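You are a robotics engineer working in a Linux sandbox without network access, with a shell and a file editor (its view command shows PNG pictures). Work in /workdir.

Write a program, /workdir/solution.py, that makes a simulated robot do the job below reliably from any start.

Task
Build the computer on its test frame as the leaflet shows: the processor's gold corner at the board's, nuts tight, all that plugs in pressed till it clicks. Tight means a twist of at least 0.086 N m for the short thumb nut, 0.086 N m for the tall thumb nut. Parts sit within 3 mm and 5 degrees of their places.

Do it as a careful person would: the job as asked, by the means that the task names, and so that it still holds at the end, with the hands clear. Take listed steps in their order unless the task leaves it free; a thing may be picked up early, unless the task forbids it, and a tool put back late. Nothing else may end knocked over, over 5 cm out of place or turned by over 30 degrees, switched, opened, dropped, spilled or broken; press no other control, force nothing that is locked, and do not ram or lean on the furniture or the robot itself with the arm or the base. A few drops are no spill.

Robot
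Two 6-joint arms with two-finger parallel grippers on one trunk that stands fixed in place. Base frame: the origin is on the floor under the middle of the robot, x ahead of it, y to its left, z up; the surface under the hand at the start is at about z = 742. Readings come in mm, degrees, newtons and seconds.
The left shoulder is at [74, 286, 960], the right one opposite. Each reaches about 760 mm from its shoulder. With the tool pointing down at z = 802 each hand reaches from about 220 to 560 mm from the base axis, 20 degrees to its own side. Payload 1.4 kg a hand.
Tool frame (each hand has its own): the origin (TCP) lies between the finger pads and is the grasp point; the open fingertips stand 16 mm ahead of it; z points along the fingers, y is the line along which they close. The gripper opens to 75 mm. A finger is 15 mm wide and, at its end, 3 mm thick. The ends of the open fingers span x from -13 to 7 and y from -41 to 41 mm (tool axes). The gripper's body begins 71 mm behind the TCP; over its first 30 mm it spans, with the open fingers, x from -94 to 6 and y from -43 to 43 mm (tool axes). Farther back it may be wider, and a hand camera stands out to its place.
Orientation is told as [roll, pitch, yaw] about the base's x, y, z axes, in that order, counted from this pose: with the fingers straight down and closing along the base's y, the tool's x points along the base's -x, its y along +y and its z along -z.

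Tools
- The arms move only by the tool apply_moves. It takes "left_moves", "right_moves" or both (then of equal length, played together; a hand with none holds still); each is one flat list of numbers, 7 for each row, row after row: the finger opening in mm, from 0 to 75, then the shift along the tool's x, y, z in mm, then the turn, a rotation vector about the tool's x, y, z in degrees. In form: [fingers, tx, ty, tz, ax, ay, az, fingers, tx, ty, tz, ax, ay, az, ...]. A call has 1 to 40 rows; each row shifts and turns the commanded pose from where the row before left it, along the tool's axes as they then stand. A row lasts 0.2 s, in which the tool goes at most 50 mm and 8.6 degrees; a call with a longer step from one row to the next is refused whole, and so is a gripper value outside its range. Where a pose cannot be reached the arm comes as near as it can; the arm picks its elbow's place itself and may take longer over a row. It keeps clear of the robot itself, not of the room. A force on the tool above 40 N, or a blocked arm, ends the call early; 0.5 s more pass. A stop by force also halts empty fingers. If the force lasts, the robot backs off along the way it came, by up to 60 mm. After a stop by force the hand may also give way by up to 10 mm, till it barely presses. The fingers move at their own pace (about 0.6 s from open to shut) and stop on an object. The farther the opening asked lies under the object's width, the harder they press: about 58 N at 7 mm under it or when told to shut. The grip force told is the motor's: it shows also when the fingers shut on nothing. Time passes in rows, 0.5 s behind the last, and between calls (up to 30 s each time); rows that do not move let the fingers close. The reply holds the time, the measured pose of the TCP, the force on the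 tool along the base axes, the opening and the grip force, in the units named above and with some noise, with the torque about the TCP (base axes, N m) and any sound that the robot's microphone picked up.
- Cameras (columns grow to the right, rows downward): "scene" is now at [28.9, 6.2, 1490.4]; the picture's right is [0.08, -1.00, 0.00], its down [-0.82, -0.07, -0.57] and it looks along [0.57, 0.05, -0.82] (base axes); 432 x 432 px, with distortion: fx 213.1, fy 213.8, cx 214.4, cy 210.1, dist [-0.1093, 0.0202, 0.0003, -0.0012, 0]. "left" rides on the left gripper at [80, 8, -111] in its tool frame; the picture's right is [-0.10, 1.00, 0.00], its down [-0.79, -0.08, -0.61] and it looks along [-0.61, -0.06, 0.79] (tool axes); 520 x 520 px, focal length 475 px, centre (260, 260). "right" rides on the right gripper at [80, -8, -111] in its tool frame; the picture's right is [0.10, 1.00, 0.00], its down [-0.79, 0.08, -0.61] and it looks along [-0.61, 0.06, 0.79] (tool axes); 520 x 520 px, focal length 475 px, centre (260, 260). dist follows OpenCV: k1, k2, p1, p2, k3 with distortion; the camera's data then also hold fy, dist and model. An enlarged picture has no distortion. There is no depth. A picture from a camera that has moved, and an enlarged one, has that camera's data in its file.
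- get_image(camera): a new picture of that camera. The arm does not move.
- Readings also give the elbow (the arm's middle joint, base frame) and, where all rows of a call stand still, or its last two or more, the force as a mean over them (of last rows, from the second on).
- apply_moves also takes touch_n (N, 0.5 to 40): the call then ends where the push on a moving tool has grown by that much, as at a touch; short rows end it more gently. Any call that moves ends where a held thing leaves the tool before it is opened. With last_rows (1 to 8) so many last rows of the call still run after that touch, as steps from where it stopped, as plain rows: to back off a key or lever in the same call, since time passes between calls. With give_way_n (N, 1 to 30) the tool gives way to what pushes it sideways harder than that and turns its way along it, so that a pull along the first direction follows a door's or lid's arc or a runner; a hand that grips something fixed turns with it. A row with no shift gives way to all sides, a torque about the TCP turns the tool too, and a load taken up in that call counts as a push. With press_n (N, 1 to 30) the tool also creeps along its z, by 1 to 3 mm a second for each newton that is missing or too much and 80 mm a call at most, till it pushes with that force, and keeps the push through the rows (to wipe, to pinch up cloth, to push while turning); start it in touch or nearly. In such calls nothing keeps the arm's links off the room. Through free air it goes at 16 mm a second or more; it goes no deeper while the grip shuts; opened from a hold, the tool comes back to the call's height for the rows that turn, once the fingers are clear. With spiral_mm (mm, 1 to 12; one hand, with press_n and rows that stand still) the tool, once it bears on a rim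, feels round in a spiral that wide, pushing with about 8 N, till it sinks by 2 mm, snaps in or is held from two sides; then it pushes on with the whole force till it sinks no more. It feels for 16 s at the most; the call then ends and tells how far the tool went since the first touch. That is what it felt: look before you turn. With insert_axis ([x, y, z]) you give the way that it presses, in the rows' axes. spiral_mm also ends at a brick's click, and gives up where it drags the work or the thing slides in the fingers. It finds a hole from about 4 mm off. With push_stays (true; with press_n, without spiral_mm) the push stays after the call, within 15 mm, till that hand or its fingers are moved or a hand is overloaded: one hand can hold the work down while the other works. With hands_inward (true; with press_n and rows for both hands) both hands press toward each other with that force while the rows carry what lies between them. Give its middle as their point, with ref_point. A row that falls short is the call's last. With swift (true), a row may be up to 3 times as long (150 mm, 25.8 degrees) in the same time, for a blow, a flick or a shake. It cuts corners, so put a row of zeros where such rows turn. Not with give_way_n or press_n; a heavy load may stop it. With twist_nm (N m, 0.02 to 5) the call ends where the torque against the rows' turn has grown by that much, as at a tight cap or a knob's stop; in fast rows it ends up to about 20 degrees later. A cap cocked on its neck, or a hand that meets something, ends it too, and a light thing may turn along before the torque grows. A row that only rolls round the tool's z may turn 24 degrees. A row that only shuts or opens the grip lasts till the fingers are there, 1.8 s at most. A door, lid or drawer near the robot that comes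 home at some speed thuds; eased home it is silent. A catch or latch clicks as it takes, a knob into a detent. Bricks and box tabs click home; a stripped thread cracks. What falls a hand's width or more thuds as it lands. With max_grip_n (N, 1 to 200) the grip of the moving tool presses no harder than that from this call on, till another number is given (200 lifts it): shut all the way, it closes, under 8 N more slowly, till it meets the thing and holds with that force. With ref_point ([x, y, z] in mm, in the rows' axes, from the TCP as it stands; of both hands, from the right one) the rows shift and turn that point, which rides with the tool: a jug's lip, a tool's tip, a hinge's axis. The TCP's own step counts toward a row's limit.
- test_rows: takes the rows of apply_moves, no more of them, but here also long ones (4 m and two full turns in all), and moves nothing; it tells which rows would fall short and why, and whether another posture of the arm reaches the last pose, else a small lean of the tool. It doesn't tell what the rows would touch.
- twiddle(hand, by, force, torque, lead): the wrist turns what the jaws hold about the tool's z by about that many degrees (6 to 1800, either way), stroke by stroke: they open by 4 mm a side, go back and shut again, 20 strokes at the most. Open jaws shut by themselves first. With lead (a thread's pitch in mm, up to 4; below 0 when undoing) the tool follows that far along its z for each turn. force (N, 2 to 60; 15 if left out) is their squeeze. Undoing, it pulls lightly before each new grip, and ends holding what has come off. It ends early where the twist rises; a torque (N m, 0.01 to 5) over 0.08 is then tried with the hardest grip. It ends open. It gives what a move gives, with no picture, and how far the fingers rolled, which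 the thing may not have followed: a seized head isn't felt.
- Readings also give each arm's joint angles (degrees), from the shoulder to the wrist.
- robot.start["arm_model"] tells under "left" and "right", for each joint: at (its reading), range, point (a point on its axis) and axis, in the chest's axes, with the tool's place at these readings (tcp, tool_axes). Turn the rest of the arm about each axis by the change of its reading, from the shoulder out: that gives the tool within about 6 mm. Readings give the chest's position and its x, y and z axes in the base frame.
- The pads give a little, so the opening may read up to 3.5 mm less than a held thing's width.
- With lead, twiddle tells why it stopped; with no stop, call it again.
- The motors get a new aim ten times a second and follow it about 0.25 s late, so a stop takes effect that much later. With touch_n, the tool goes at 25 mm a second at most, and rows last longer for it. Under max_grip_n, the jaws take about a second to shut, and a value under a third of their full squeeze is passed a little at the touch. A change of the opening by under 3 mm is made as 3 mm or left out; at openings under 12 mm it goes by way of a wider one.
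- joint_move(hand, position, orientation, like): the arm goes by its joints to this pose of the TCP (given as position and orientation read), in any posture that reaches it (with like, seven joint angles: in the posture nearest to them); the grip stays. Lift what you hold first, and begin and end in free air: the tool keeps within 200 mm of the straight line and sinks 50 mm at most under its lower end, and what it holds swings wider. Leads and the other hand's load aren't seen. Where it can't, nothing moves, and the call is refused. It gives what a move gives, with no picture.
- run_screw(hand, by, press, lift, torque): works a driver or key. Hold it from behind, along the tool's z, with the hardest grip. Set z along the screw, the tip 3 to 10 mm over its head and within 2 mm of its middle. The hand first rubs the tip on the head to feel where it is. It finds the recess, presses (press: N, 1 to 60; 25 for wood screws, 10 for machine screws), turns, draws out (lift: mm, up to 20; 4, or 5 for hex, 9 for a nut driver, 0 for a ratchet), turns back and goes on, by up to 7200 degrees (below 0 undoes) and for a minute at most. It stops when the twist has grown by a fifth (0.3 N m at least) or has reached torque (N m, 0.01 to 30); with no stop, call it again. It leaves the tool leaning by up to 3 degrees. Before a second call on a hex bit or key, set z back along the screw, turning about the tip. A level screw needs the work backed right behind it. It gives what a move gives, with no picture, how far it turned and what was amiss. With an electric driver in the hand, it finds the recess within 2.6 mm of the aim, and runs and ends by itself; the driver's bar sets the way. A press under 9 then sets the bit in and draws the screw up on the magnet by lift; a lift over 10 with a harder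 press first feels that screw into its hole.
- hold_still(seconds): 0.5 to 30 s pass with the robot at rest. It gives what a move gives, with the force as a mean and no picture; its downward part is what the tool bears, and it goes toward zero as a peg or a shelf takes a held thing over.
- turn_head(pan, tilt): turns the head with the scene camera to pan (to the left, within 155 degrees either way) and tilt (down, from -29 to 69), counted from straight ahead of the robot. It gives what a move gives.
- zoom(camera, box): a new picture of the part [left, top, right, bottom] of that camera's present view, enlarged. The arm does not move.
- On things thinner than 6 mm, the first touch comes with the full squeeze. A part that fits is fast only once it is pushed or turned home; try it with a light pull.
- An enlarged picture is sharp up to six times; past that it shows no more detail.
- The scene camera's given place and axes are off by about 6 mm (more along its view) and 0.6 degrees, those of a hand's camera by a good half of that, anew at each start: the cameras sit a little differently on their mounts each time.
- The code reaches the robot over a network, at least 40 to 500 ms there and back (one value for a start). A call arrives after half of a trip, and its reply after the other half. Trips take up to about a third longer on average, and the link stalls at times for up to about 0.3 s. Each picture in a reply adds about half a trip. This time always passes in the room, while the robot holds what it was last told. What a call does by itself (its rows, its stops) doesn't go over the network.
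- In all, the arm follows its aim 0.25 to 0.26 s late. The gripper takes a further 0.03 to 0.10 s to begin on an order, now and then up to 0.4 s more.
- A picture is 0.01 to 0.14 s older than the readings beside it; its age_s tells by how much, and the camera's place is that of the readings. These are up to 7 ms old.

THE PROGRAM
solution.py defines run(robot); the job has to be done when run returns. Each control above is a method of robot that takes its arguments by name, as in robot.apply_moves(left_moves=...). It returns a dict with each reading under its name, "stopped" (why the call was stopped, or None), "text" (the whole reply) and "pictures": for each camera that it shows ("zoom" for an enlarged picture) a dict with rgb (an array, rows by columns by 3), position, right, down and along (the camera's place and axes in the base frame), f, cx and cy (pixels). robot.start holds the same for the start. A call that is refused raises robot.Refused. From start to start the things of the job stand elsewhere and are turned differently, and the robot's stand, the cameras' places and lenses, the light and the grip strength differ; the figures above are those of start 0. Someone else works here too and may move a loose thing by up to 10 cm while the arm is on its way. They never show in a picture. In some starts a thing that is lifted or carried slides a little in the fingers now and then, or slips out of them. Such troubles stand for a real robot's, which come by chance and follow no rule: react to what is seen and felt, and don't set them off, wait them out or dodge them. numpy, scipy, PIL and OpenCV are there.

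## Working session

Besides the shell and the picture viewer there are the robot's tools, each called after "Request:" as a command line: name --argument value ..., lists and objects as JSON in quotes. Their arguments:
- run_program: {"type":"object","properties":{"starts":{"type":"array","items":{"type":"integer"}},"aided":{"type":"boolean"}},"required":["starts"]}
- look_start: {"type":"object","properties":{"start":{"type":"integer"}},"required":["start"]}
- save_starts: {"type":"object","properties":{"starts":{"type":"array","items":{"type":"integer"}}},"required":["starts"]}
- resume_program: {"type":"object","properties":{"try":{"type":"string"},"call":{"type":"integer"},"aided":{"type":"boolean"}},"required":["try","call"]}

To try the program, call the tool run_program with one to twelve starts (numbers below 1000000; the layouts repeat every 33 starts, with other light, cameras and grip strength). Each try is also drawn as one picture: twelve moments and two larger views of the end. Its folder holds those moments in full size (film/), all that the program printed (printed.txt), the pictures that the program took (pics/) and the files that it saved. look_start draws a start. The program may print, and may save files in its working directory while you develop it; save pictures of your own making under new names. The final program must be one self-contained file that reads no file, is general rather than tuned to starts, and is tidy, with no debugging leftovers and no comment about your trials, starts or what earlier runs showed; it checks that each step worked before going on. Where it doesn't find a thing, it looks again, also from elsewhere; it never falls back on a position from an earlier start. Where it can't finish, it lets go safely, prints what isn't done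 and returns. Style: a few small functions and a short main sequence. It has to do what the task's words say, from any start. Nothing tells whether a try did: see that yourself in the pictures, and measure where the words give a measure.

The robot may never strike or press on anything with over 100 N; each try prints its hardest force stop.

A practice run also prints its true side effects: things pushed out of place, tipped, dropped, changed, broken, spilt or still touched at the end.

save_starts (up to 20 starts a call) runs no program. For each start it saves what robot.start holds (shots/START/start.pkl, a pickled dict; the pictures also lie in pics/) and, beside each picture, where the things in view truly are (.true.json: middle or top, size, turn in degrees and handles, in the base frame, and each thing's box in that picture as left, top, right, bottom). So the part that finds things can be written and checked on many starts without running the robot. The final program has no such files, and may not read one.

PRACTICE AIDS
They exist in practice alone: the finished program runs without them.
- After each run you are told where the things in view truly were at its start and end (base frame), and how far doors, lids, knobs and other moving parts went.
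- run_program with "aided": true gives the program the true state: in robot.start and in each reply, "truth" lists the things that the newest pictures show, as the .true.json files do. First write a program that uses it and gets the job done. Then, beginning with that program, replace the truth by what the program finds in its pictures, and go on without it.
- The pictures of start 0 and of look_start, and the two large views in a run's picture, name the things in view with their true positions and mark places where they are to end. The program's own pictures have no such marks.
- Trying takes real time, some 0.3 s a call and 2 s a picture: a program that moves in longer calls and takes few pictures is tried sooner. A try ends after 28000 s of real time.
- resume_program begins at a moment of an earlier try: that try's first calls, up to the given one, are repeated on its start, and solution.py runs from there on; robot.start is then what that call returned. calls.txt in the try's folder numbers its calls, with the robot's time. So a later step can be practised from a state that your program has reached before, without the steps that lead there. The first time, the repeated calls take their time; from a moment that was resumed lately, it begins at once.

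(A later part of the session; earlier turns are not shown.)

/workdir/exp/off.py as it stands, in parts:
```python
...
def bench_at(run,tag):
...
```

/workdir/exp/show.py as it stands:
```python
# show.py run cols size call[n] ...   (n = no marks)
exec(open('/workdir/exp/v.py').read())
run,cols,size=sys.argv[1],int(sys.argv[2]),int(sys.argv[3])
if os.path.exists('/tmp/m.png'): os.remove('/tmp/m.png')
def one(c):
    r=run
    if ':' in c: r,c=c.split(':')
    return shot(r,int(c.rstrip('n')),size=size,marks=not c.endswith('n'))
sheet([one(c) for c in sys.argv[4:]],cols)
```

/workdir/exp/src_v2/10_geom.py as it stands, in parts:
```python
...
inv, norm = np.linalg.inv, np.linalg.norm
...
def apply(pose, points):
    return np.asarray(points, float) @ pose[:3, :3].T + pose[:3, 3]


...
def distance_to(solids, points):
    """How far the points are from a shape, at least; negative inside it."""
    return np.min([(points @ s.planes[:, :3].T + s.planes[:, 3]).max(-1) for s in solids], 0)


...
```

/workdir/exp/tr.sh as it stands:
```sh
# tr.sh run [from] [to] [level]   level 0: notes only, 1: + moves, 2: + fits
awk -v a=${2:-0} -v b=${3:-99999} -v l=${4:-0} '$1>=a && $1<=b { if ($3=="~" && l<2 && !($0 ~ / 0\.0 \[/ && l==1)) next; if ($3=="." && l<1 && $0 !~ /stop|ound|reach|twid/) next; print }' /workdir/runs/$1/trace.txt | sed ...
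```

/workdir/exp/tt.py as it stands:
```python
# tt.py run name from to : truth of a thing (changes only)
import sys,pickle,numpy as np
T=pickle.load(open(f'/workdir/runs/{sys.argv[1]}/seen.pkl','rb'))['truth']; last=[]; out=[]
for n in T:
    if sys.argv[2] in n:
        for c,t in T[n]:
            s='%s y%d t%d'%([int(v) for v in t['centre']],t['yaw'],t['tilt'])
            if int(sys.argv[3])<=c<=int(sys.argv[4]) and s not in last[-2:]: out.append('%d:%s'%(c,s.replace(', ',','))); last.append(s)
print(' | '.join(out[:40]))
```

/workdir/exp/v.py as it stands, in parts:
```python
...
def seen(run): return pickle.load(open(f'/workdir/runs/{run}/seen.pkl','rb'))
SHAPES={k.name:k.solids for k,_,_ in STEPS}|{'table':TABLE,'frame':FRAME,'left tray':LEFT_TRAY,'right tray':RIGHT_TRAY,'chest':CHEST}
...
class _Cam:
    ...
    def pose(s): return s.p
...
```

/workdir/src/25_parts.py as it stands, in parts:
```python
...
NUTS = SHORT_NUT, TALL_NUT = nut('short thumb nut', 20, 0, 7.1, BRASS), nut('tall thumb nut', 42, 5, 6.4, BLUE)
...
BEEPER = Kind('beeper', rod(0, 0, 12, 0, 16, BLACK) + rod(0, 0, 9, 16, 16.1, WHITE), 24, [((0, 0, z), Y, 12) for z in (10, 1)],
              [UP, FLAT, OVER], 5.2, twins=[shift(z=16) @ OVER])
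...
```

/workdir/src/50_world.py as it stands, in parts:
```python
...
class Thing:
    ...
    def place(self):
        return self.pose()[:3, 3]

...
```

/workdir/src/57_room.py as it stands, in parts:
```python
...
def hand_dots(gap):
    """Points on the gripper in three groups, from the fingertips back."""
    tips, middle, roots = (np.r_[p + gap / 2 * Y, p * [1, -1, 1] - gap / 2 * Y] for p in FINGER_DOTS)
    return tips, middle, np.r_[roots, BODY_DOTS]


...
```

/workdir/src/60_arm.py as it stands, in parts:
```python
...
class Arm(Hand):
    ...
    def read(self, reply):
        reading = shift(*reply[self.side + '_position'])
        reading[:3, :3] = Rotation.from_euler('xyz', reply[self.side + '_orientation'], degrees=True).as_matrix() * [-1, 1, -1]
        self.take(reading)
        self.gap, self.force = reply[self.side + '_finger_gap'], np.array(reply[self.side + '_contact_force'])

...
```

View /tmp/m.png

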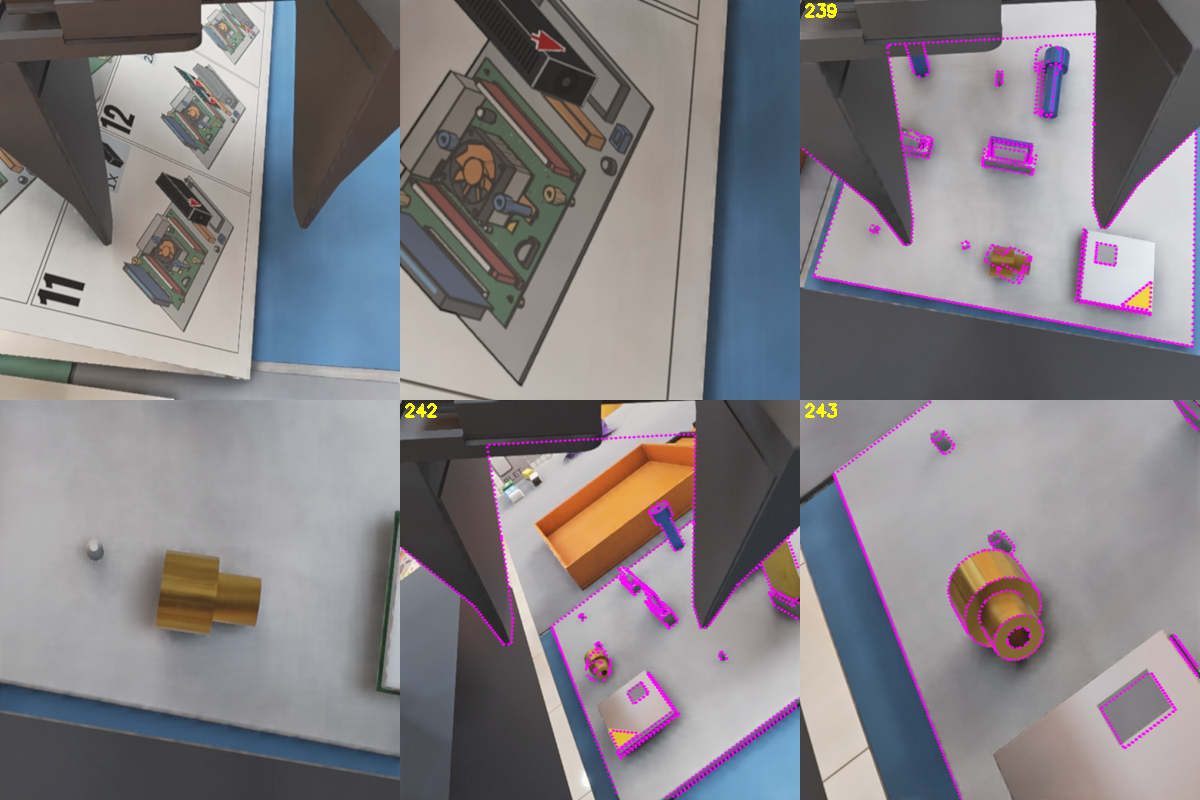

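```bash
cd /workdir; cat > /tmp/a.py <<'E'
exec(open('exp/off.py').read())
for tag in ('s','0','1','2','3'):
    b=bench_at('023_start2',tag)
    print(tag,[(p.name[:5],p.pose()[:3,3].round(),p.pose()[:3,2].round(2)) for p in b.parts if p.kind in NUTS+(BEEPER,) and not p.fitted and p.solids])
b=bench_at('023_start2','3'); print([(p.name[:5],p.pose()[:3,3].round(),p.pose()[:3,2].round(2)) for p in b.parts if p.kind is SHORT_NUT]); print(b.table.place(), b.trays[0].place())
E
python /tmp/a.py; python exp/tt.py 023_start2 "short thumb nut" 0 400 | head -20
```

```text
s [('tall ', array([297., 395., 749.]), array([ 0., -0.,  1.])), ('tall ', array([279., 315., 750.]), array([0.99, 0.05, 0.1 ])), ('short', array([206., 410., 758.]), array([0.99, 0.17, 0.04])), ('short', array([620., 387., 745.]), array([-0.36, -0.43,  0.83])), ('beepe', array([247., 104., 747.]), array([0.27, 0.96, 0.04]))]
0 [('tall ', array([301., 393., 748.]), array([ 0., -0.,  1.])), ('tall ', array([283., 313., 750.]), array([0.99, 0.05, 0.1 ])), ('short', array([210., 409., 757.]), array([0.99, 0.16, 0.04])), ('short', array([625., 384., 745.]), array([-0.36, -0.42,  0.83])), ('beepe', array([250., 102., 747.]), array([0.27, 0.96, 0.04]))]
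1 [('tall ', array([302., 393., 748.]), array([ 0., -0.,  1.])), ('tall ', array([284., 313., 749.]), array([0.99, 0.05, 0.1 ])), ('short', array([211., 409., 757.]), array([0.99, 0.16, 0.04])), ('short', array([626., 384., 744.]), array([-0.36, -0.42,  0.83])), ('beepe', array([251., 102., 746.]), array([0.27, 0.96, 0.04]))]
2 [('tall ', array([302., 393., 748.]), array([ 0., -0.,  1.])), ('tall ', array([283., 313., 750.]), array([0.99, 0.05, 0.1 ])), ('short', array([625., 384., 745.]), array([-0.36, -0.42,  0.83])), ('beepe', array([251., 102., 747.]), array([0.27, 0.96, 0.04]))]
3 [('tall ', array([305., 392., 749.]), array([ 0., -0.,  1.])), ('tall ', array([286., 312., 750.]), array([0.99, 0.05, 0.1 ])), ('beepe', array([253., 101., 747.]), array([0.27, 0.96, 0.04]))]
[('short', array([283., -64., 765.]), array([ 0., -0.,  1.])), ('short', array([193., 310., 755.]), array([-0.02,  1.  ,  0.  ]))]
[192. 427. 742.] [428.68 315.21 747.93]
1:[223,408,756] y-171 t90 | 6:[189,316,756] y-89 t90 | 65:[222,411,755] y99 t90 | 70:[192,316,755] y1 t90 | 103:[223,411,800] y99 t90 | 104:[444,296,781] y180 t90 | 104:[192,316,755] y1 t90 | 107:[446,296,761] y-178 t89 | 108:[450,296,755] y-179 t90 | 108:[192,316,755] y1 t90 | 109:[450,296,756] y-179 t90 | 110:[450,296,755] y180 t90 | 110:[192,316,755] y1 t90 | 126:[453,296,756] y179 t90 | 127:[454,295,802] y179 t90 | 127:[192,316,755] y1 t90 | 128:[366,26,914] y54 t37 | 130:[366,26,915] y54 t37 | 130:[192,316,755] y1 t90 | 138:[365,26,915] y54 t37 | 141:[366,26,915] y54 t37 | 141:[192,316,755] y1 t90 | 142:[365,26,915] y54 t37 | 145:[282,-68,803] y42 t1 | 145:[192,316,755] y1 t90 | 151:[280,-65,786] y41 t1 | 152:[281,-65,786] y41 t1 | 154:[282,-66,778] y38 t0 | 157:[282,-66,778] y37 t0 | 158:[282,-66,778] y36 t0 | 171:[282,-66,778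] y-163 t0 | 175:[282,-66,777] y-5 t0 | 179:[282,-66,777] y154 t0 | 183:[282,-66,777] y-48 t0 | 186:[282,-66,776] y110 t0 | 187:[282,-66,776] y114 t0 | 189:[282,-66,776] y-85 t0 | 192:[282,-66,775] y67 t0 | 193:[282,-66,775] y66 t0 | 196:[282,-66,775] y-135 t0
```

```bash
cd /workdir; W=220 bash exp/tr.sh 023_start2 841 920 2 | grep -v "~ [0-9]* \(left\|right\|frame\|main\)" | head -90; python exp/tt.py 023_start2 "graphics card" 841 970
```

```text
841 t1703  r n4 p[380.4 7.4 870.6] F[-0.9 -1.5 -1.5] g70.8
841 t1703 STEP 13 graphics card
841 t1703 STATE 13
841 t1703 way [('right', (14.5), array([-6.3, 0 , 72.3]), 0), ('left', (60.0), array([9 , -47.4, 38.5]), 90)] 16.6 [438 347.5 761.5]
842 t1715  l n31 p[152.7 523.6 993.1] F[-0.2 -1.6 -0.9] g74.5
843 t1723  r n40 p[378 -267.3 861.6] F[1.1 0.8 -1.2] g26.1
844 t1725  r n6 p[373.5 -282.3 861.8] F[1.3 0.8 0.3] g26.1
846 t1725 ~ 846 graphics card 0.58 [0.2 -0.2 0 -3 0.3 -0] 0.1s
847 t1728  r n2 p[372.4 -278.2 835] F[-4.9 -2.3 1.1] g26.1
848 t1728 ~ 848 graphics card 0.66 [0.3 1.3 -0.3 0 0.4 0.2] 0.1s
849 t1729  r n1 p[373.8 -277.7 834.7] F[-1.5 -0.9 -0.5] g26.1
850 t1730  r n1 p[376.3 -279.7 835.2] F[-2.2 -0.8 0] g26.1
851 t1731  r n2 p[375.9 -279.5 819.8] F[-0.1 -0.4 1.2] g26.1
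852 t1731 ~ 852 graphics card 0.66 [0.2 -0.9 0.1 0 0 -0.1] 0.1s
852 t1731 grasp off [-0.3 0.8 -0.1 0.2 0.1 -0.2]
853 t1733  r n1 p[375.4 -279.1 819.7] F[-0.2 0.3 0.4] g13.9
854 t1735  r n4 p[376.6 -278.9 864.2] F[0.7 0.6 -3.7] g13.9
855 t1742  r n35 p[404.5 -3.5 969.5] F[1.2 0.5 -1.2] g13.9
856 t1742 ~ 856 graphics card 0.66 [0 0.4 -0.2 0.1 0.1 0.2] 0.0s
857 t1750  l n31 p[456.8 82 1027.7] F[-4.6 -0.3 -1.3] g70.5
858 t1751  l n4 p[459.6 31 998.4] F[-0.5 1.1 0.4] g70.5
859 t1751 ~ 859 graphics card 0.55 [1.2 -6.4 -1.6 -0.2 0.5 0.2] 0.1s
860 t1751 ~ 860 graphics card 0.65 [0 0.1 0 0 0 0] 0.0s
861 t1753  l n2 p[465.9 9.4 987.7] F[6.3 -0.9 1.7] g70.5
862 t1753 ~ 862 graphics card 0.63 [0.3 0.1 0.3 -0.1 0.1 -0.1] 0.1s
863 t1753 ~ 863 graphics card 0.65 [0 0 0 0 0 -0] 0.0s
864 t1756  l n2 p[464.3 -8.5 972.9] F[-2.8 1.6 1.5] g70.5
865 t1756 ~ 865 graphics card 0.67 [1 1.3 0.5 0.1 0.1 -0] 0.1s
866 t1756 ~ 866 graphics card 0.65 [0 0 0 0 0 -0] 0.0s
867 t1757  l n1 p[467.3 -9 974.7] F[-6.6 1.9 -2.1] g70.5
867 t1757 pass off [2.1 -0.7 0 -0.2 -0.4 -0.1]
868 t1759  l n1 p[466.7 -9.6 974.5] F[-0.2 -0.2 1.6] g58.9
869 t1760  r n1 p[406.3 -4.2 974.1] F[1.8 1 -1.3] g26.1
870 t1762  r n7 p[341.2 -42.5 1037.7] F[1.2 -1 -2.5] g26.1
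871 t1771  r n40 p[203.1 -509.3 998.3] F[-1.9 3.9 -1.6] g26.1
872 t1773  r n7 p[147.9 -515.7 998.8] F[0 0.8 -1.3] g26.1
873 t1778  l n22 p[492 309.4 795.4] F[-9.3 -0.1 0.5] g58.9
875 t1778 ~ 875 graphics card 0.72 [-0.7 -0.6 -1 -0.1 -0.4 0.4] 0.1s
876 t1781  l n2 p[489.9 308.7 779.9] F[0.1 -0.9 0.3] g58.9
877 t1782  l n4 p[488.6 308.4 768.4] F[1.8 -0.1 1.7] g58.9
878 t1784  l n4 p[488.7 308.7 768.6] F[-4.3 -0.2 1.1] g58.9
879 t1785  l n1 p[489.5 307.4 769] F[-1.1 -0.1 1.5] g70.8
880 t1786  l n4 p[491.8 306.1 816.9] F[7.7 0.3 -3.4] g70.8
881 t1790  l n12 p[380.7 314 917.5] F[0.5 -1.1 -1.4] g74.8
884 t1796  l n25 p[398.5 174.8 841.9] F[-1.7 2 0.1] g74.8
886 t1796 ~ 886 graphics card 0.57 [-0.1 -0.2 0.1 0 0.1 0.1] 0.1s
886 t1796 way [('left', (60.0), array([9 , 58.6, 38.5]), 20), ('right', (14.5), array([-6.3, 0 , 72.3]), 90)] 7.44 [364.7 -81.6 765.4]
887 t1807  l n25 p[378.5 307.5 808.7] F[2.1 -0.7 -0.3] g70.8
889 t1807 ~ 889 graphics card 0.55 [2.7 -2.2 -1.8 0.4 -0.7 0.4] 0.3s
890 t1809  l n2 p[380.7 309 780.4] F[-0.1 -0.1 3.7] g70.8
891 t1809 ~ 891 graphics card 0.52 [0.4 -1.5 0.6 0 0.2 -0.1] 0.1s
892 t1810  l n1 p[379.4 306.6 780.1] F[0.5 0.7 -1.3] g70.8
893 t1812  l n1 p[382.3 309.5 772.4] F[-5.6 1.4 6] g70.8
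894 t1812 ~ 894 graphics card 0.0 [0 0 0 0 0 0] 0.3s
895 t1813  l n1 p[382.4 311.1 771.5] F[0.2 -0.1 5.5] g71.0
896 t1814  l n1 p[382.2 311.3 769.6] F[-5.1 1.5 6.7] g71.0
897 t1815  l n1 p[382.3 311.1 769.5] F[-1.3 0.9 3.9] g71.0
897 t1815 grasp off [2.1 3.9 0.8 1.1 -0.4 0.3]
898 t1817  l n1 p[383.9 308.6 770.2] F[-1.6 1.1 5] g56.5
899 t1818  l n4 p[381.9 304.9 810.7] F[-1.7 1.1 -4.6] g56.3
900 t1822  l n15 p[319.1 54.6 923.4] F[6.4 0.3 -3.1] g56.3
901 t1822 ~ 901 graphics card 0.0 [0 0 0 0 0 0] 0.3s
902 t1829  r n25 p[343.7 -27.1 1041.1] F[0.2 -1.3 0.2] g26.1
903 t1830  r n4 p[353.1 -7.5 990.2] F[0.8 -0.1 1.9] g26.1
904 t1830 ~ 904 graphics card 0.0 [0 0 0 0 0 -0] 0.3s
905 t1830 ~ 905 graphics card 0.0 [0 0 0 0 0 -0] 0.4s
906 t1833  r n1 p[353 -7.5 990.3] F[0.3 0.4 0.9] g26.1
907 t1835  r n7 p[333.8 -45.8 1082.2] F[-6 -2.9 -7] g26.1
908 t1840  r n25 p[145.7 -518.3 1002.9] F[0.2 -1 0.4] g26.1
908 t1840 TROUBLE the graphics card is not seen in the hand
909 t1842  r n1 p[145.7 -518.3 1002.9] F[1.4 -0.5 0.3] g26.1
909 t1842 way [('left', (57.3), array([11.9, 55.4, 38.5]), 68), ('right', (14.5), array([-6.3, 0 , 72.3]), 26)] 3.48 [364.7 -81.6 765.4]
910 t1844  l n7 p[323.8 51.3 921.6] F[0.2 0.7 -0.6] g56.3
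911 t1844 ~ 911 graphics card 0.0 [0 0 0 0 0 -0] 0.4s
912 t1851  r n26 p[349.9 -26.1 1034.6] F[-1.4 -1.2 -1.2] g26.1
913 t1853  r n4 p[356.5 -11.8 989.6] F[-1 -0.3 1.7] g26.1
914 t1853 ~ 914 graphics card 0.0 [0 0 0 0 0 0] 0.3s
915 t1853 ~ 915 graphics card 0.0 [0 0 0 0 0 -0] 0.4s
916 t1855  r n1 p[356.4 -11.8 989.6] F[-0.3 -0.8 1] g26.1
917 t1857  r n7 p[335.5 -52.7 1081.3] F[-3.3 -0.2 -4.7] g26.1
918 t1863  r n24 p[147.4 -518.8 1001.5] F[1.9 -1.4 0.6] g26.1
918 t1863 TROUBLE the graphics card is not seen in the hand
919 t1864  r n1 p[147.4 -518.8 1001.5] F[1.2 -1.3 1.2] g26.1
919 t1864 way [('left', (57.3), array([11.9, 55.4, 38.5]), 68), ('right', (14.5), array([-6.3, 0 , 72.3]), 26)] 4.57 [364.7 -81.6 765.4]
920 t1866  l n6 p[322.9 52 924.3] F[-0.1 -0.7 -2.1] g56.3
841:[375,-281,782] y-90 t3 | 853:[375,-282,782] y-90 t2 | 854:[377,-281,826] y-90 t2 | 855:[427,9,943] y73 t49 | 861:[426,9,943] y73 t49 | 870:[426,9,942] y73 t49 | 872:[426,9,941] y73 t49 | 873:[437,309,781] y160 t90 | 874:[436,309,780] y158 t90 | 876:[435,311,766] y163 t90 | 877:[434,311,756] y6 t90 | 879:[434,311,755] y-20 t90 | 893:[434,314,760] y90 t76 | 894:[434,314,761] y90 t73 | 895:[434,314,761] y90 t72 | 896:[434,316,763] y90 t66 | 897:[434,316,764] y90 t65 | 898:[438,312,764] y90 t63 | 899:[435,307,804] y89 t61 | 900:[369,32,921] y72 t3 | 902:[369,32,921] y72 t4 | 910:[374,30,921] y73 t5 | 912:[374,29,920] y73 t5 | 918:[373,29,920] y73 t5 | 920:[372,29,924] y72 t5 | 927:[373,29,924] y72 t5 | 930:[186,557,974] y98 t64 | 943:[186,557,974] y97 t64 | 948:[348,35,916] y74 t19 | 950:[347,35,916] y74 t19 | 954:[347,34,916] y74 t19 | 958:[374,23,936] y73 t16 | 968:[440,312,791] y89 t61
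```

```bash
cd /workdir; python exp/show.py 023_start2 3 400 889 891 894 901 904 905
```

```text
(no output)
```

View /tmp/m.png

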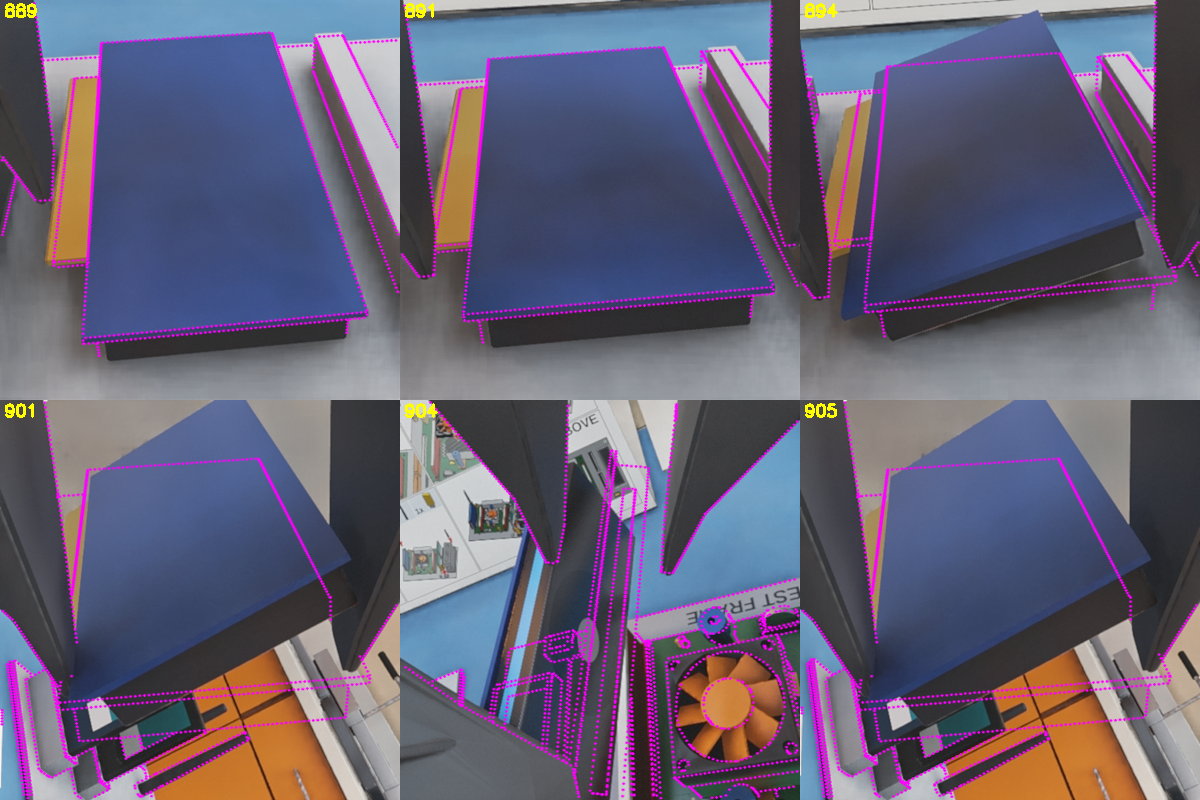

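```bash
cd /workdir; cat exp/pk.py; python exp/pk.py 023_start3 0 8 16 | cut -c1-200; W=200 bash exp/tr.sh 023_start3 259 380 1 | grep -v "^[0-9]* t[0-9]*  [lr] n[0-9][0-9]" | head -70; python exp/tt.py 023_start3 "short thumb nut" 259 380
```

```text
# pk.py run [steps..]: for each insert, estimated offsets (before peck / after) and true offsets from the seat
exec(open('/workdir/exp/v.py').read())
import re
run=sys.argv[1]; S=seen(run); T=S['truth']; want=[int(a) for a in sys.argv[2:]]
def tpose(name,call):
    ts=[(abs(c-call),t) for c,t in T[name]]; t=min(ts,key=lambda x:x[0])[1]; return t
step=None; out=[]
for l in open(f'/workdir/runs/{run}/trace.txt'):
    w=l.split()
    if len(w)<3: continue
    if w[2]=='STEP':
        step=int(w[3]); kind,onb,seat=STEPS[step]
        if not want or step in want: out.append(f'\n{step} {kind.name[:8]}:')
    if step is None or want and step not in want: continue
    if w[2] in('off','seated'):
        c=int(w[0]); v=np.array(re.search(r'\[(.*?)\]',l).group(1).split(),float)
        nm={'coin cell':'clock cell'}.get(kind.name,kind.name); ts=[t for cc,t in T.get(nm,[]) if c-2<=cc<=c]
        if onb or step in(1,2):
            b=tpose('main board',c); P=shift(*b['centre'])@turn(z=b['yaw'])@shift(*-BOARD.middle); G=P@(seat if onb else inv(BOARD_SEAT)@seat)
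        else:
            b=tpose('main board',c+400 if step==0 else c); P=shift(*b['centre'])@turn(z=b['yaw'])@shift(*-BOARD.middle)@inv(BOARD_SEAT); G=P@seat
        e=min(((np.array(t['centre'])-apply(G,kind.middle))@P[:3,:3] for t in ts),key=norm,default=None)
        f=lambda v:','.join('%.1f'%x for x in v[:3])
        out.append(f"{'S' if w[2]=='seated' else ''}{c}({f(v)}|{f(e) if e is not None else ''})")
    if w[2]=='pecked': out.append('*')
    if 'snap' in l: out.append('SNAP')
print(' '.join(out))
259 t471  l n3 p[457.6 52.3 834.2] F[-0.5 -0.4 -1.9] g29.9
259 t471 STEP 2 short thumb nut
259 t471 STATE 2
265 t485 way [('left', (16), array([11.7, 0 , 23.2]), 36)] 4.74 [318.4 -76.5 764.8]
269 t495  l n2 p[292.4 274.5 779.3] F[-0.3 2.6 2.1] g27.2
271 t496  l n2 p[292.8 275.4 773] F[-3.6 2.3 11.8] g26.9
273 t497  l n1 p[294.1 276.1 773.2] F[-2.4 0.6 15.1] g26.9
274 t498  l n1 p[294.3 276.2 772.5] F[-2.5 -1.1 16.6] g26.9
275 t499  l n1 p[294.6 276.5 772.1] F[-4.3 -0.6 19.6] g26.9
275 t499 grasp off [0.6 1.5 10.2 1.3 0.5 -0.4]
276 t500  l n1 p[305.3 277.8 772.4] F[-1.2 0.2 17.6] g0.0
276 t500 TROUBLE the fingers missed the short thumb nut
277 t501  l n1 p[299.2 279.9 771.7] F[-2.2 1.1 16.7] g15.0
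278 t502  r n1 p[154.2 -521.1 1003.6] F[0.6 -0.2 0.2] g26.9
279 t503  l n3 p[303.2 278.5 791.5] F[0.8 0.1 -1.6] g15.0
280 t504  l n2 p[298.3 280.7 808.7] F[0.2 0.6 -1] g15.0
299 t522 way [('left', (16), array([11.7, 0 , 23.2]), 36)] 4.26 [318.2 -76.6 764.8]
303 t530  l n2 p[293.4 276.2 780.7] F[0.7 0.1 2.4] g27.2
305 t531  l n1 p[294.9 275.9 778.8] F[-0.2 0.1 -2.4] g27.2
306 t532  l n2 p[294.9 274.7 770.5] F[-3.8 2.5 8.2] g27.2
308 t533  l n1 p[296 275.3 771.5] F[1 -2.6 10.6] g27.2
309 t534  l n1 p[295.5 276.4 771] F[-3.4 0.2 12.6] g27.2
310 t534  l n1 p[296.2 276 770.6] F[-2.5 0.9 15.6] g27.2
311 t536  l n4 p[296.5 275.6 770.5] F[-0.9 0.1 16.2] g27.2
311 t536 grasp off [1.9 0.3 8.3 1.2 -0.3 -0.2]
312 t537  l n1 p[299.8 277.1 772.1] F[0.1 -1.8 12] g0.0
312 t537 TROUBLE the fingers missed the short thumb nut
313 t538  l n1 p[293.7 277.8 771] F[-1 -0.1 12.4] g15.0
314 t538  r n1 p[154 -521 1003.6] F[0.8 0.4 0.6] g26.9
315 t540  l n3 p[294.5 275.8 796.1] F[0.5 -0.7 -2.1] g15.0
316 t540  l n1 p[293 276.9 809.7] F[0.4 0.8 -2.8] g15.0
347 t564 way [('left', (16), array([13.4, 0 , 24.3]), 35)] 7.17 [318.1 -76.6 764.8]
351 t572  l n2 p[301.5 277.9 780] F[-2.7 2.8 2.7] g26.9
353 t573  l n1 p[301.3 277.9 777.7] F[3.5 -2.6 -1.6] g26.9
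354 t574  l n2 p[300.8 278.4 768.5] F[-3.1 3.1 6.7] g26.9
356 t575  l n1 p[301.1 278.8 768.2] F[-1.7 2.9 6.1] g26.9
357 t576  l n1 p[301.4 278.8 768] F[-0.9 2.6 6.8] g26.9
358 t577  l n1 p[301.8 278.6 767.5] F[1.3 1.7 10.4] g26.9
358 t577 grasp off [-0.2 2.2 4.3 0.8 0.1 0.2]
359 t578  l n1 p[302.4 282.3 771.4] F[0.1 1.6 8.3] g0.0
359 t578 TROUBLE the fingers missed the short thumb nut
360 t579  l n1 p[300.7 282.9 771] F[-0.2 0.6 8.1] g15.0
361 t580  r n1 p[153.9 -520.9 1003.6] F[0 0.2 0] g26.9
362 t581  l n3 p[305.2 281.1 803.4] F[2 -1 -2.5] g15.0
259:[267,270,750] y123 t90 | 259:[456,63,774] y-50 t0 | 260:[286,294,749] y12 t90 | 276:[296,296,750] y12 t90 | 276:[456,63,774] y-50 t0 | 277:[289,295,750] y12 t90 | 279:[287,294,749] y12 t90 | 279:[456,63,774] y-50 t0 | 312:[295,297,750] y13 t90 | 313:[294,296,749] y13 t90 | 313:[456,63,774] y-50 t0 | 359:[297,298,749] y18 t90 | 360:[299,299,750] y18 t90 | 360:[456,63,774] y-50 t0 | 362:[297,298,749] y18 t90Traceback (most recent call last):
  File "/workdir/exp/pk.py", line 12, in <module>
    step=int(w[3]); kind,onb,seat=STEPS[step]
                                  ~~~~~^^^^^^
IndexError: list index out of range
```

```bash
cd /workdir; sed -i 's/step=int(w\[3\]); kind,onb,seat=STEPS\[step\]/step=min(int(w[3]),19); kind,onb,seat=STEPS[step]/' exp/pk.py; python exp/show.py 023_start3 3 400 262 264 267 268 270 272 302 307 355
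```

```text
(no output)
```

View /tmp/m.png

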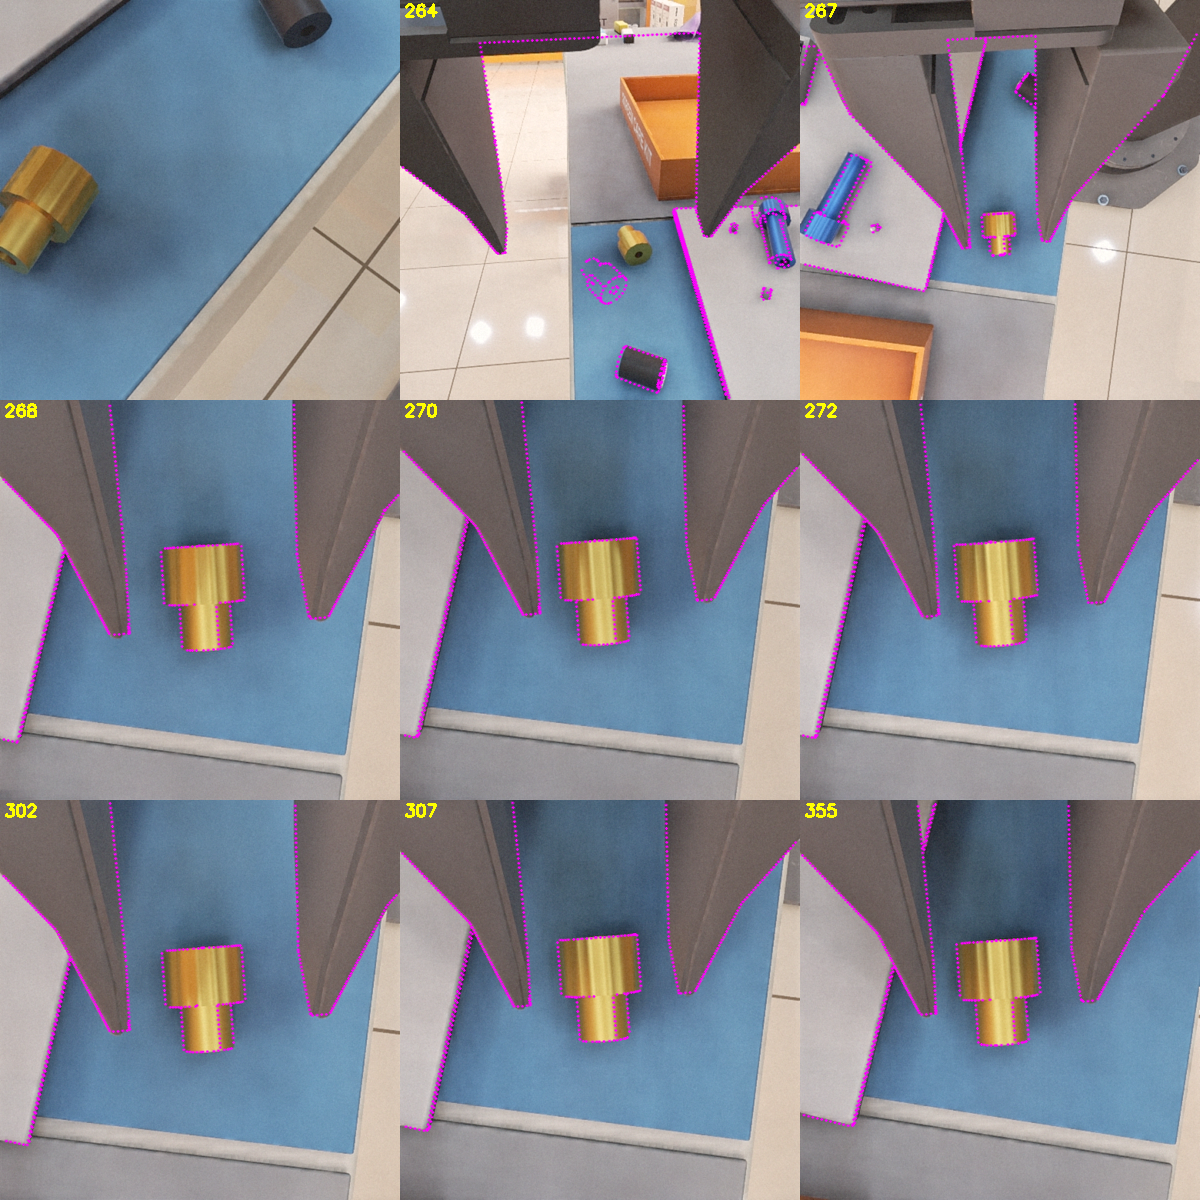

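```bash
cd /workdir; cat src/57_room.py; cat > /tmp/a.py <<'E'
exec(open('exp/off.py').read())
S=seen('023_start3')['seen']
b=bench_at('023_start3','2')
for call in (272,307,355):
    s=[s for s in S if s['call']==call][-1]
    P,gap=s['hands'][0]; print(call,P.round(2),gap)
    poses={}
    for n,p in s['poses']: poses.setdefault(n,[]).append(p)
    for nm,pts in zip(('f1','f2','body'),hand_dots(gap)):
        W=apply(P,pts)
        for n,l in poses.items():
            sol=SHAPES.get(n) or next((p.kind.solids for p in b.parts if p.name==n),None)
            if sol is None: continue
            for p in l:
                d=distance_to(sol,apply(inv(p),W))
                if d.min()<16: print('  ',nm,n,d.min().round(1),pts[d.argmin()].round(),W[d.argmin()].round())
E
python /tmp/a.py
```

```text
# ---------------------------------------------------------------- room to move

FINGER_DOTS = [dots(FINGER[:1] + block(-7, 7, 0, 3, 12, TIP, SHADE), 4), dots(FINGER[1:2], 10), dots(FINGER[2:], 20)]
PALM_DOTS, BODY_DOTS, WRIST_MIDDLE = dots(PALM, 12), dots(PALM + WRIST, 22), np.array([-44, 0, -100])


def opening_for(width):
    return float(np.clip(width + 11, 15, 75))


def hand_dots(gap):
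    """Points on the gripper in three groups, from the fingertips back."""
    tips, middle, roots = (np.r_[p + gap / 2 * Y, p * [1, -1, 1] - gap / 2 * Y] for p in FINGER_DOTS)
    return tips, middle, np.r_[roots, BODY_DOTS]


def apart(first, second):
    """For pairs of tool poses, each given with its arm's shoulder, about how near the middles of the two arms come."""
    spines = []
    for shoulder, poses in (first, second):
        points = [poses[..., :3, :] @ (*WRIST_MIDDLE - back * Z, 1) for back in (0, 35, 70, 140)]
        elbow = .6 * shoulder + .4 * points[2] + 190 * Z
        spines.append(np.stack(points + [points[3] + part * (elbow - points[3]) for part in (.25, .5, .75, 1)], -2))
    return norm(spines[0][..., None, :] - spines[1][..., None, :, :], axis=-1).min((-1, -2))


class Heights:
    """The height of everything on the table, as a map; whatever clears it can also be lifted straight up."""

    CORNER, CELL, SHAPE = np.array([0, -800]), 1.25, (680, 1280)

    def __init__(self, bodies):
        self.maps = {0: np.full(self.SHAPE, TABLE_TOP - 30, np.float32)}
        for points in sorted((apply(pose, s.points) for solids, pose in bodies for s in solids), key=lambda p: p[:, 2].max()):
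            corners = cv2.convexHull(np.int32((points[:, :2] - self.CORNER)[:, ::-1] / self.CELL * 16))
            cv2.fillConvexPoly(self.maps[0], corners, float(points[:, 2].max()), shift=4)

    def at(self, points, margin=0):
        """The greatest height within the margin of each point; with a margin below 0, the least."""
        if margin not in self.maps:
            disc = cv2.getStructuringElement(cv2.MORPH_ELLIPSE, (2 * round(abs(margin) / self.CELL) + 1,) * 2)
            self.maps[margin] = (cv2.dilate if margin > 0 else cv2.erode)(self.maps[0], disc)
        cells = np.clip((points[..., :2] - self.CORNER) / self.CELL + .5, 0, np.array(self.SHAPE) - 1).astype(int)
        return self.maps[margin][cells[..., 0], cells[..., 1]]

    def headroom(self, poses, points, margin):
        """For each pose, how far the points, taken that much wider, are above everything."""
        moved = np.float32(points) @ np.float32(poses[:, :3, :3]).transpose(0, 2, 1) + np.float32(poses[:, None, :3, 3])
        return (moved[..., 2] - self.at(moved, margin)).min(1)

    def sight(self, points, eyes):
        """Points on the lines of sight from some points to each of many eyes, and the share of the lines that is blocked."""
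        lines = points[:, None] + unit(eyes - points.mean(0))[:, None, None] * np.arange(12, 200, 4)[:, None]
        return lines, (self.at(lines, 2) > lines[..., 2]).any(2).mean(1)

    def squeeze(self, poses, gap):
        """For each pose, a cost for how little room the gripper has there; infinite where it would touch."""
        cost = np.zeros(len(poses))
        for points, margins, least in zip(hand_dots(gap), ((1.3, 4), (4, 9), (9, 18)), (.4, 2, 4)):
            free = np.flatnonzero(np.isfinite(cost))
            room = self.headroom(poses[free], points, margins[0])
            cost[free] += np.where(room < least, np.inf, least / np.maximum(room, least))
            free = free[room >= least]
            cost[free] += .7 * (self.headroom(poses[free], points, margins[1]) < 0)
        return cost
272 [[ -0.16   0.98  -0.11 291.87]
 [  0.78   0.2    0.6  276.71]
 [  0.61   0.01  -0.79 773.46]
 [  0.     0.     0.     1.  ]] 26.9
   f1 table 14.1 [ -7. -16.  16.] [275. 278. 756.]
   f1 left tray 12.6 [-11.  16.   8.] [308. 276. 761.]
   f1 short thumb nut 4.9 [-7. 13. 16.] [304. 284. 756.]
   f2 processor 14.5 [-66.  17. -51.] [325. 199. 774.]
   f2 beeper 15.9 [-49. -19. -34.] [285. 215. 770.]
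   body processor 14.5 [-66.  17. -51.] [325. 199. 774.]
307 [[ -0.18   0.98  -0.07 294.51]
 [  0.79   0.19   0.59 276.89]
 [  0.59   0.05  -0.81 771.11]
 [  0.     0.     0.     1.  ]] 27.2
   f1 table 11.0 [ -7. -17.  16.] [278. 278. 753.]
   f1 left tray 9.6 [-7. 17. 14.] [311. 283. 756.]
   f1 short thumb nut 5.8 [ -7. -14.  16.] [281. 278. 753.]
   f2 processor 14.8 [-66.  17. -51.] [327. 199. 774.]
   f2 beeper 14.0 [-44. -19. -29.] [286. 221. 768.]
   body processor 14.8 [-66.  17. -51.] [327. 199. 774.]
355 [[ -0.2    0.97  -0.11 300.3 ]
 [  0.78   0.22   0.58 279.94]
 [  0.59   0.03  -0.81 768.46]
 [  0.     0.     0.     1.  ]] 26.9
   f1 table 8.6 [ -7. -16.  16.] [284. 280. 751.]
   f1 left tray 5.1 [-7. 16. 16.] [316. 288. 752.]
   f1 short thumb nut 4.8 [-7. 13. 16.] [313. 287. 752.]
   f2 left tray 14.1 [-27.  14. -12.] [321. 255. 762.]
   f2 beeper 11.2 [-49. -30. -34.] [284. 216. 766.]
   body processor 14.2 [-94. -20. -77.] [308. 157. 774.]
   body wireless card 15.2 [-68.  60. -70.] [380. 200. 787.]
```

```bash
cd /workdir; python exp/tt.py 023_start3 "processor" 0 380; python exp/tt.py 023_start3 "beeper" 0 640;  W=200 bash exp/tr.sh 023_start3 545 576 2 | grep -v "~ [0-9]* \(left\|right\|frame\|main\)"; W=200 bash exp/tr.sh 023_start11 1144 1157 2 | grep -v "~ [0-9]* \(left\|right\|frame\|main\)"; python exp/tt.py 023_start11 aerial 1140 1160
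```

```text
1:[335,171,758] y-5 t0 | 271:[335,171,758] y-5 t1 | 273:[335,171,758] y-6 t1 | 276:[335,171,759] y-6 t4 | 277:[336,175,764] y-5 t34 | 278:[336,176,763] y-5 t34 | 279:[336,175,758] y-5 t0 | 312:[336,175,760] y-5 t7 | 313:[336,175,760] y-5 t9 | 314:[336,176,760] y-5 t7 | 315:[336,175,758] y-6 t0 | 354:[336,177,761] y-6 t28 | 358:[336,178,761] y-6 t27 | 359:[337,178,760] y-4 t21 | 360:[337,180,760] y-5 t34 | 362:[337,178,758] y-5 t0

545 t922 twin 104 -0.7
545 t922 ~ 545 beeper 0.58 [0 -0.3 0.2 -0.5 -1 -0.9] 0.1s
545 t922 way [('left', (12), array([14.3, 0 , 1]), 1), ('right', (12), array([-10.5, 0 , 22.5]), 129)] 9.08 [436.2 -67 766.4]
546 t931  l n25 p[274.1 219.5 797.6] F[-0.9 0.4 0.2] g23.1
548 t931 ~ 548 beeper 0.51 [0.6 0.2 -1.6 1.4 -0.9 0.3] 0.1s
548 t931 twin 156 -0.78
549 t933  l n2 p[277 219.2 773.1] F[5.8 -1.3 -1.4] g23.1
550 t933 ~ 550 beeper 0.52 [0.1 -1 -0.4 1.4 -0.7 0.2] 0.0s
551 t934  l n1 p[277.9 218.6 772.8] F[-2.7 1.5 0.4] g23.1
552 t934  l n1 p[277 218.4 761.5] F[1 -0.3 1.6] g23.1
553 t934 ~ 553 beeper 0.39 [0.1 0.1 -0.2 0.7 -0.4 0.1] 0.1s
554 t936  l n1 p[277.7 218 761.1] F[-2.5 3 2.1] g23.1
554 t936 grasp off [0.4 0 -1.3 -0.1 0 -0.1]
555 t936  l n1 p[277.3 218.1 760.7] F[0.1 0.2 -0.2] g10.9
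556 t938  l n4 p[278.1 217.1 807.4] F[3.6 -0.4 -3.4] g10.9
557 t942  l n20 p[421.9 38.8 888.6] F[-0.7 -0.8 0.5] g10.9
558 t942 ~ 558 beeper 0.46 [-0.1 -0.2 0.9 -0.6 -0.1 -0.1] 0.1s
559 t950  r n33 p[407.6 -83.3 943.7] F[-1 0.5 0.7] g23.1
560 t951  r n4 p[415.1 -30.2 918.5] F[-2.8 -2.6 1.5] g23.1
561 t951 ~ 561 beeper 0.36 [-2 0.2 -0.8 2.4 -0.2 0] 0.1s
562 t951 ~ 562 beeper 0.43 [0 0 0 0.1 0 -0] 0.0s
563 t953  r n2 p[415.5 -9.3 908] F[-0.9 -2.2 -1.7] g23.1
564 t953 ~ 564 beeper 0.4 [-0.5 0.3 0.3 0.3 0.1 0] 0.1s
565 t953 ~ 565 beeper 0.43 [0 0 0 0.1 0 0] 0.0s
566 t954  r n2 p[417.2 9.2 898.7] F[-4.5 -2.5 0.7] g23.1
567 t954 ~ 567 beeper 0.38 [0.6 -0.2 -0.3 0 0 0.1] 0.1s
568 t954 ~ 568 beeper 0.39 [0 0.1 0 0 0.1 0] 0.1s
569 t955  r n1 p[420 9.1 899.5] F[0.8 0.5 3.1] g23.1
570 t956  r n1 p[418.6 9.7 898.5] F[4.4 0.6 -1.6] g23.1
570 t956 pass off [0.1 1 -0.3 -0.2 -0.1 -0.2]
571 t962  r n1 p[419 9.4 898.8] F[0.3 0.6 -0.5] g16.0
572 t962  r n1 p[418.6 10.1 899.8] F[1.9 0.1 -0.7] g27.9
573 t964  r n7 p[408.2 -81.2 942.6] F[2.8 0.2 0.4] g27.9
574 t972  r n32 p[152.1 -520.7 997.6] F[0.5 0.7 -1.3] g27.9
574 t972 TROUBLE the fingers missed the beeper
575 t972  r n1 p[152.2 -520.7 997.6] F[0.3 0.2 -0.5] g27.9
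576 t973  l n3 p[422.7 38.2 929] F[-1.5 -0.3 -2.7] g10.9
576 t973 way [('left', (11.9), array([13.4, -0.1, -0.3]), 66)] 9.65 [361 139.1 754.4]
1144 t2177  l n4 p[329.7 -100.2 852.6] F[-8.2 14 -2.8] g19.0 stops so far: 1, the hardest at 40 N
1144 t2177 STEP 18 aerial
1144 t2177 STATE 18
1144 t2177 way [('right', (11.25), array([7.1, -12.2, 43.1]), 60), ('left', (8.25), array([-0.2, 0.4, 100.3]), 5)] 9.17 [537.9 137.3 761.3]
1145 t2187  l n40 p[148 514.4 1004.6] F[1.7 2.3 -0.2] g19.0 stops so far: 1, the hardest at 40 N
1146 t2188  l n1 p[148 514.4 1004.6] F[0.5 1.3 1.4] g19.0 stops so far: 1, the hardest at 40 N
1147 t2193  r n21 p[664.1 -351.6 902.2] F[-3.2 0.5 0.6] g22.6 stops so far: 1, the hardest at 40 N
1149 t2193 ~ 1149 aerial 0.54 [-1.4 -4.1 1.4 0.8 -0.9 0.2] 0.1s
1150 t2195  r n2 p[663.7 -356.2 874.8] F[1.2 0.1 1.4] g22.6 stops so far: 1, the hardest at 40 N
1151 t2195 ~ 1151 aerial 0.45 [0.3 -3.2 -0.5 -0.2 -0.2 0.3] 0.1s
1152 t2196  r n1 p[662.4 -357.9 871.8] F[-10.1 4.1 1.4] g22.6 stops so far: 1, the hardest at 40 N
1153 t2198  r n6 p[663.2 -358.5 793] F[2.1 -0.1 1.5] g22.6 stops so far: 1, the hardest at 40 N
1154 t2198 ~ 1154 aerial 0.61 [-0.7 -0.8 0.5 -0.2 -0.1 -0.2] 0.1s
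1155 t2199  r n1 p[663.2 -357.7 790.3] F[-2.4 0.4 1.1] g22.6 stops so far: 1, the hardest at 40 N
1155 t2199 grasp off [0.5 0.2 -0.6 -0.2 0 0.2]
1156 t2201  r n1 p[663.3 -357.3 790] F[-0.6 -0.2 0.6] g7.4 stops so far: 1, the hardest at 40 N
1156 t2201 TROUBLE the fingers missed the aerial
1157 t2202  l n1 p[148 514.5 1004.6] F[1.2 0.8 -0.4] g19.0 stops so far: 1, the hardest at 40 N
1140:[685,-347,802] y-90 t0 | 1140:[685,-402,802] y-90 t0 | 1156:[686,-349,802] y-87 t2 | 1158:[685,-348,802] y-87 t1 | 1158:[685,-402,802] y-90 t0 | 1159:[685,-347,802] y-87 t0
```

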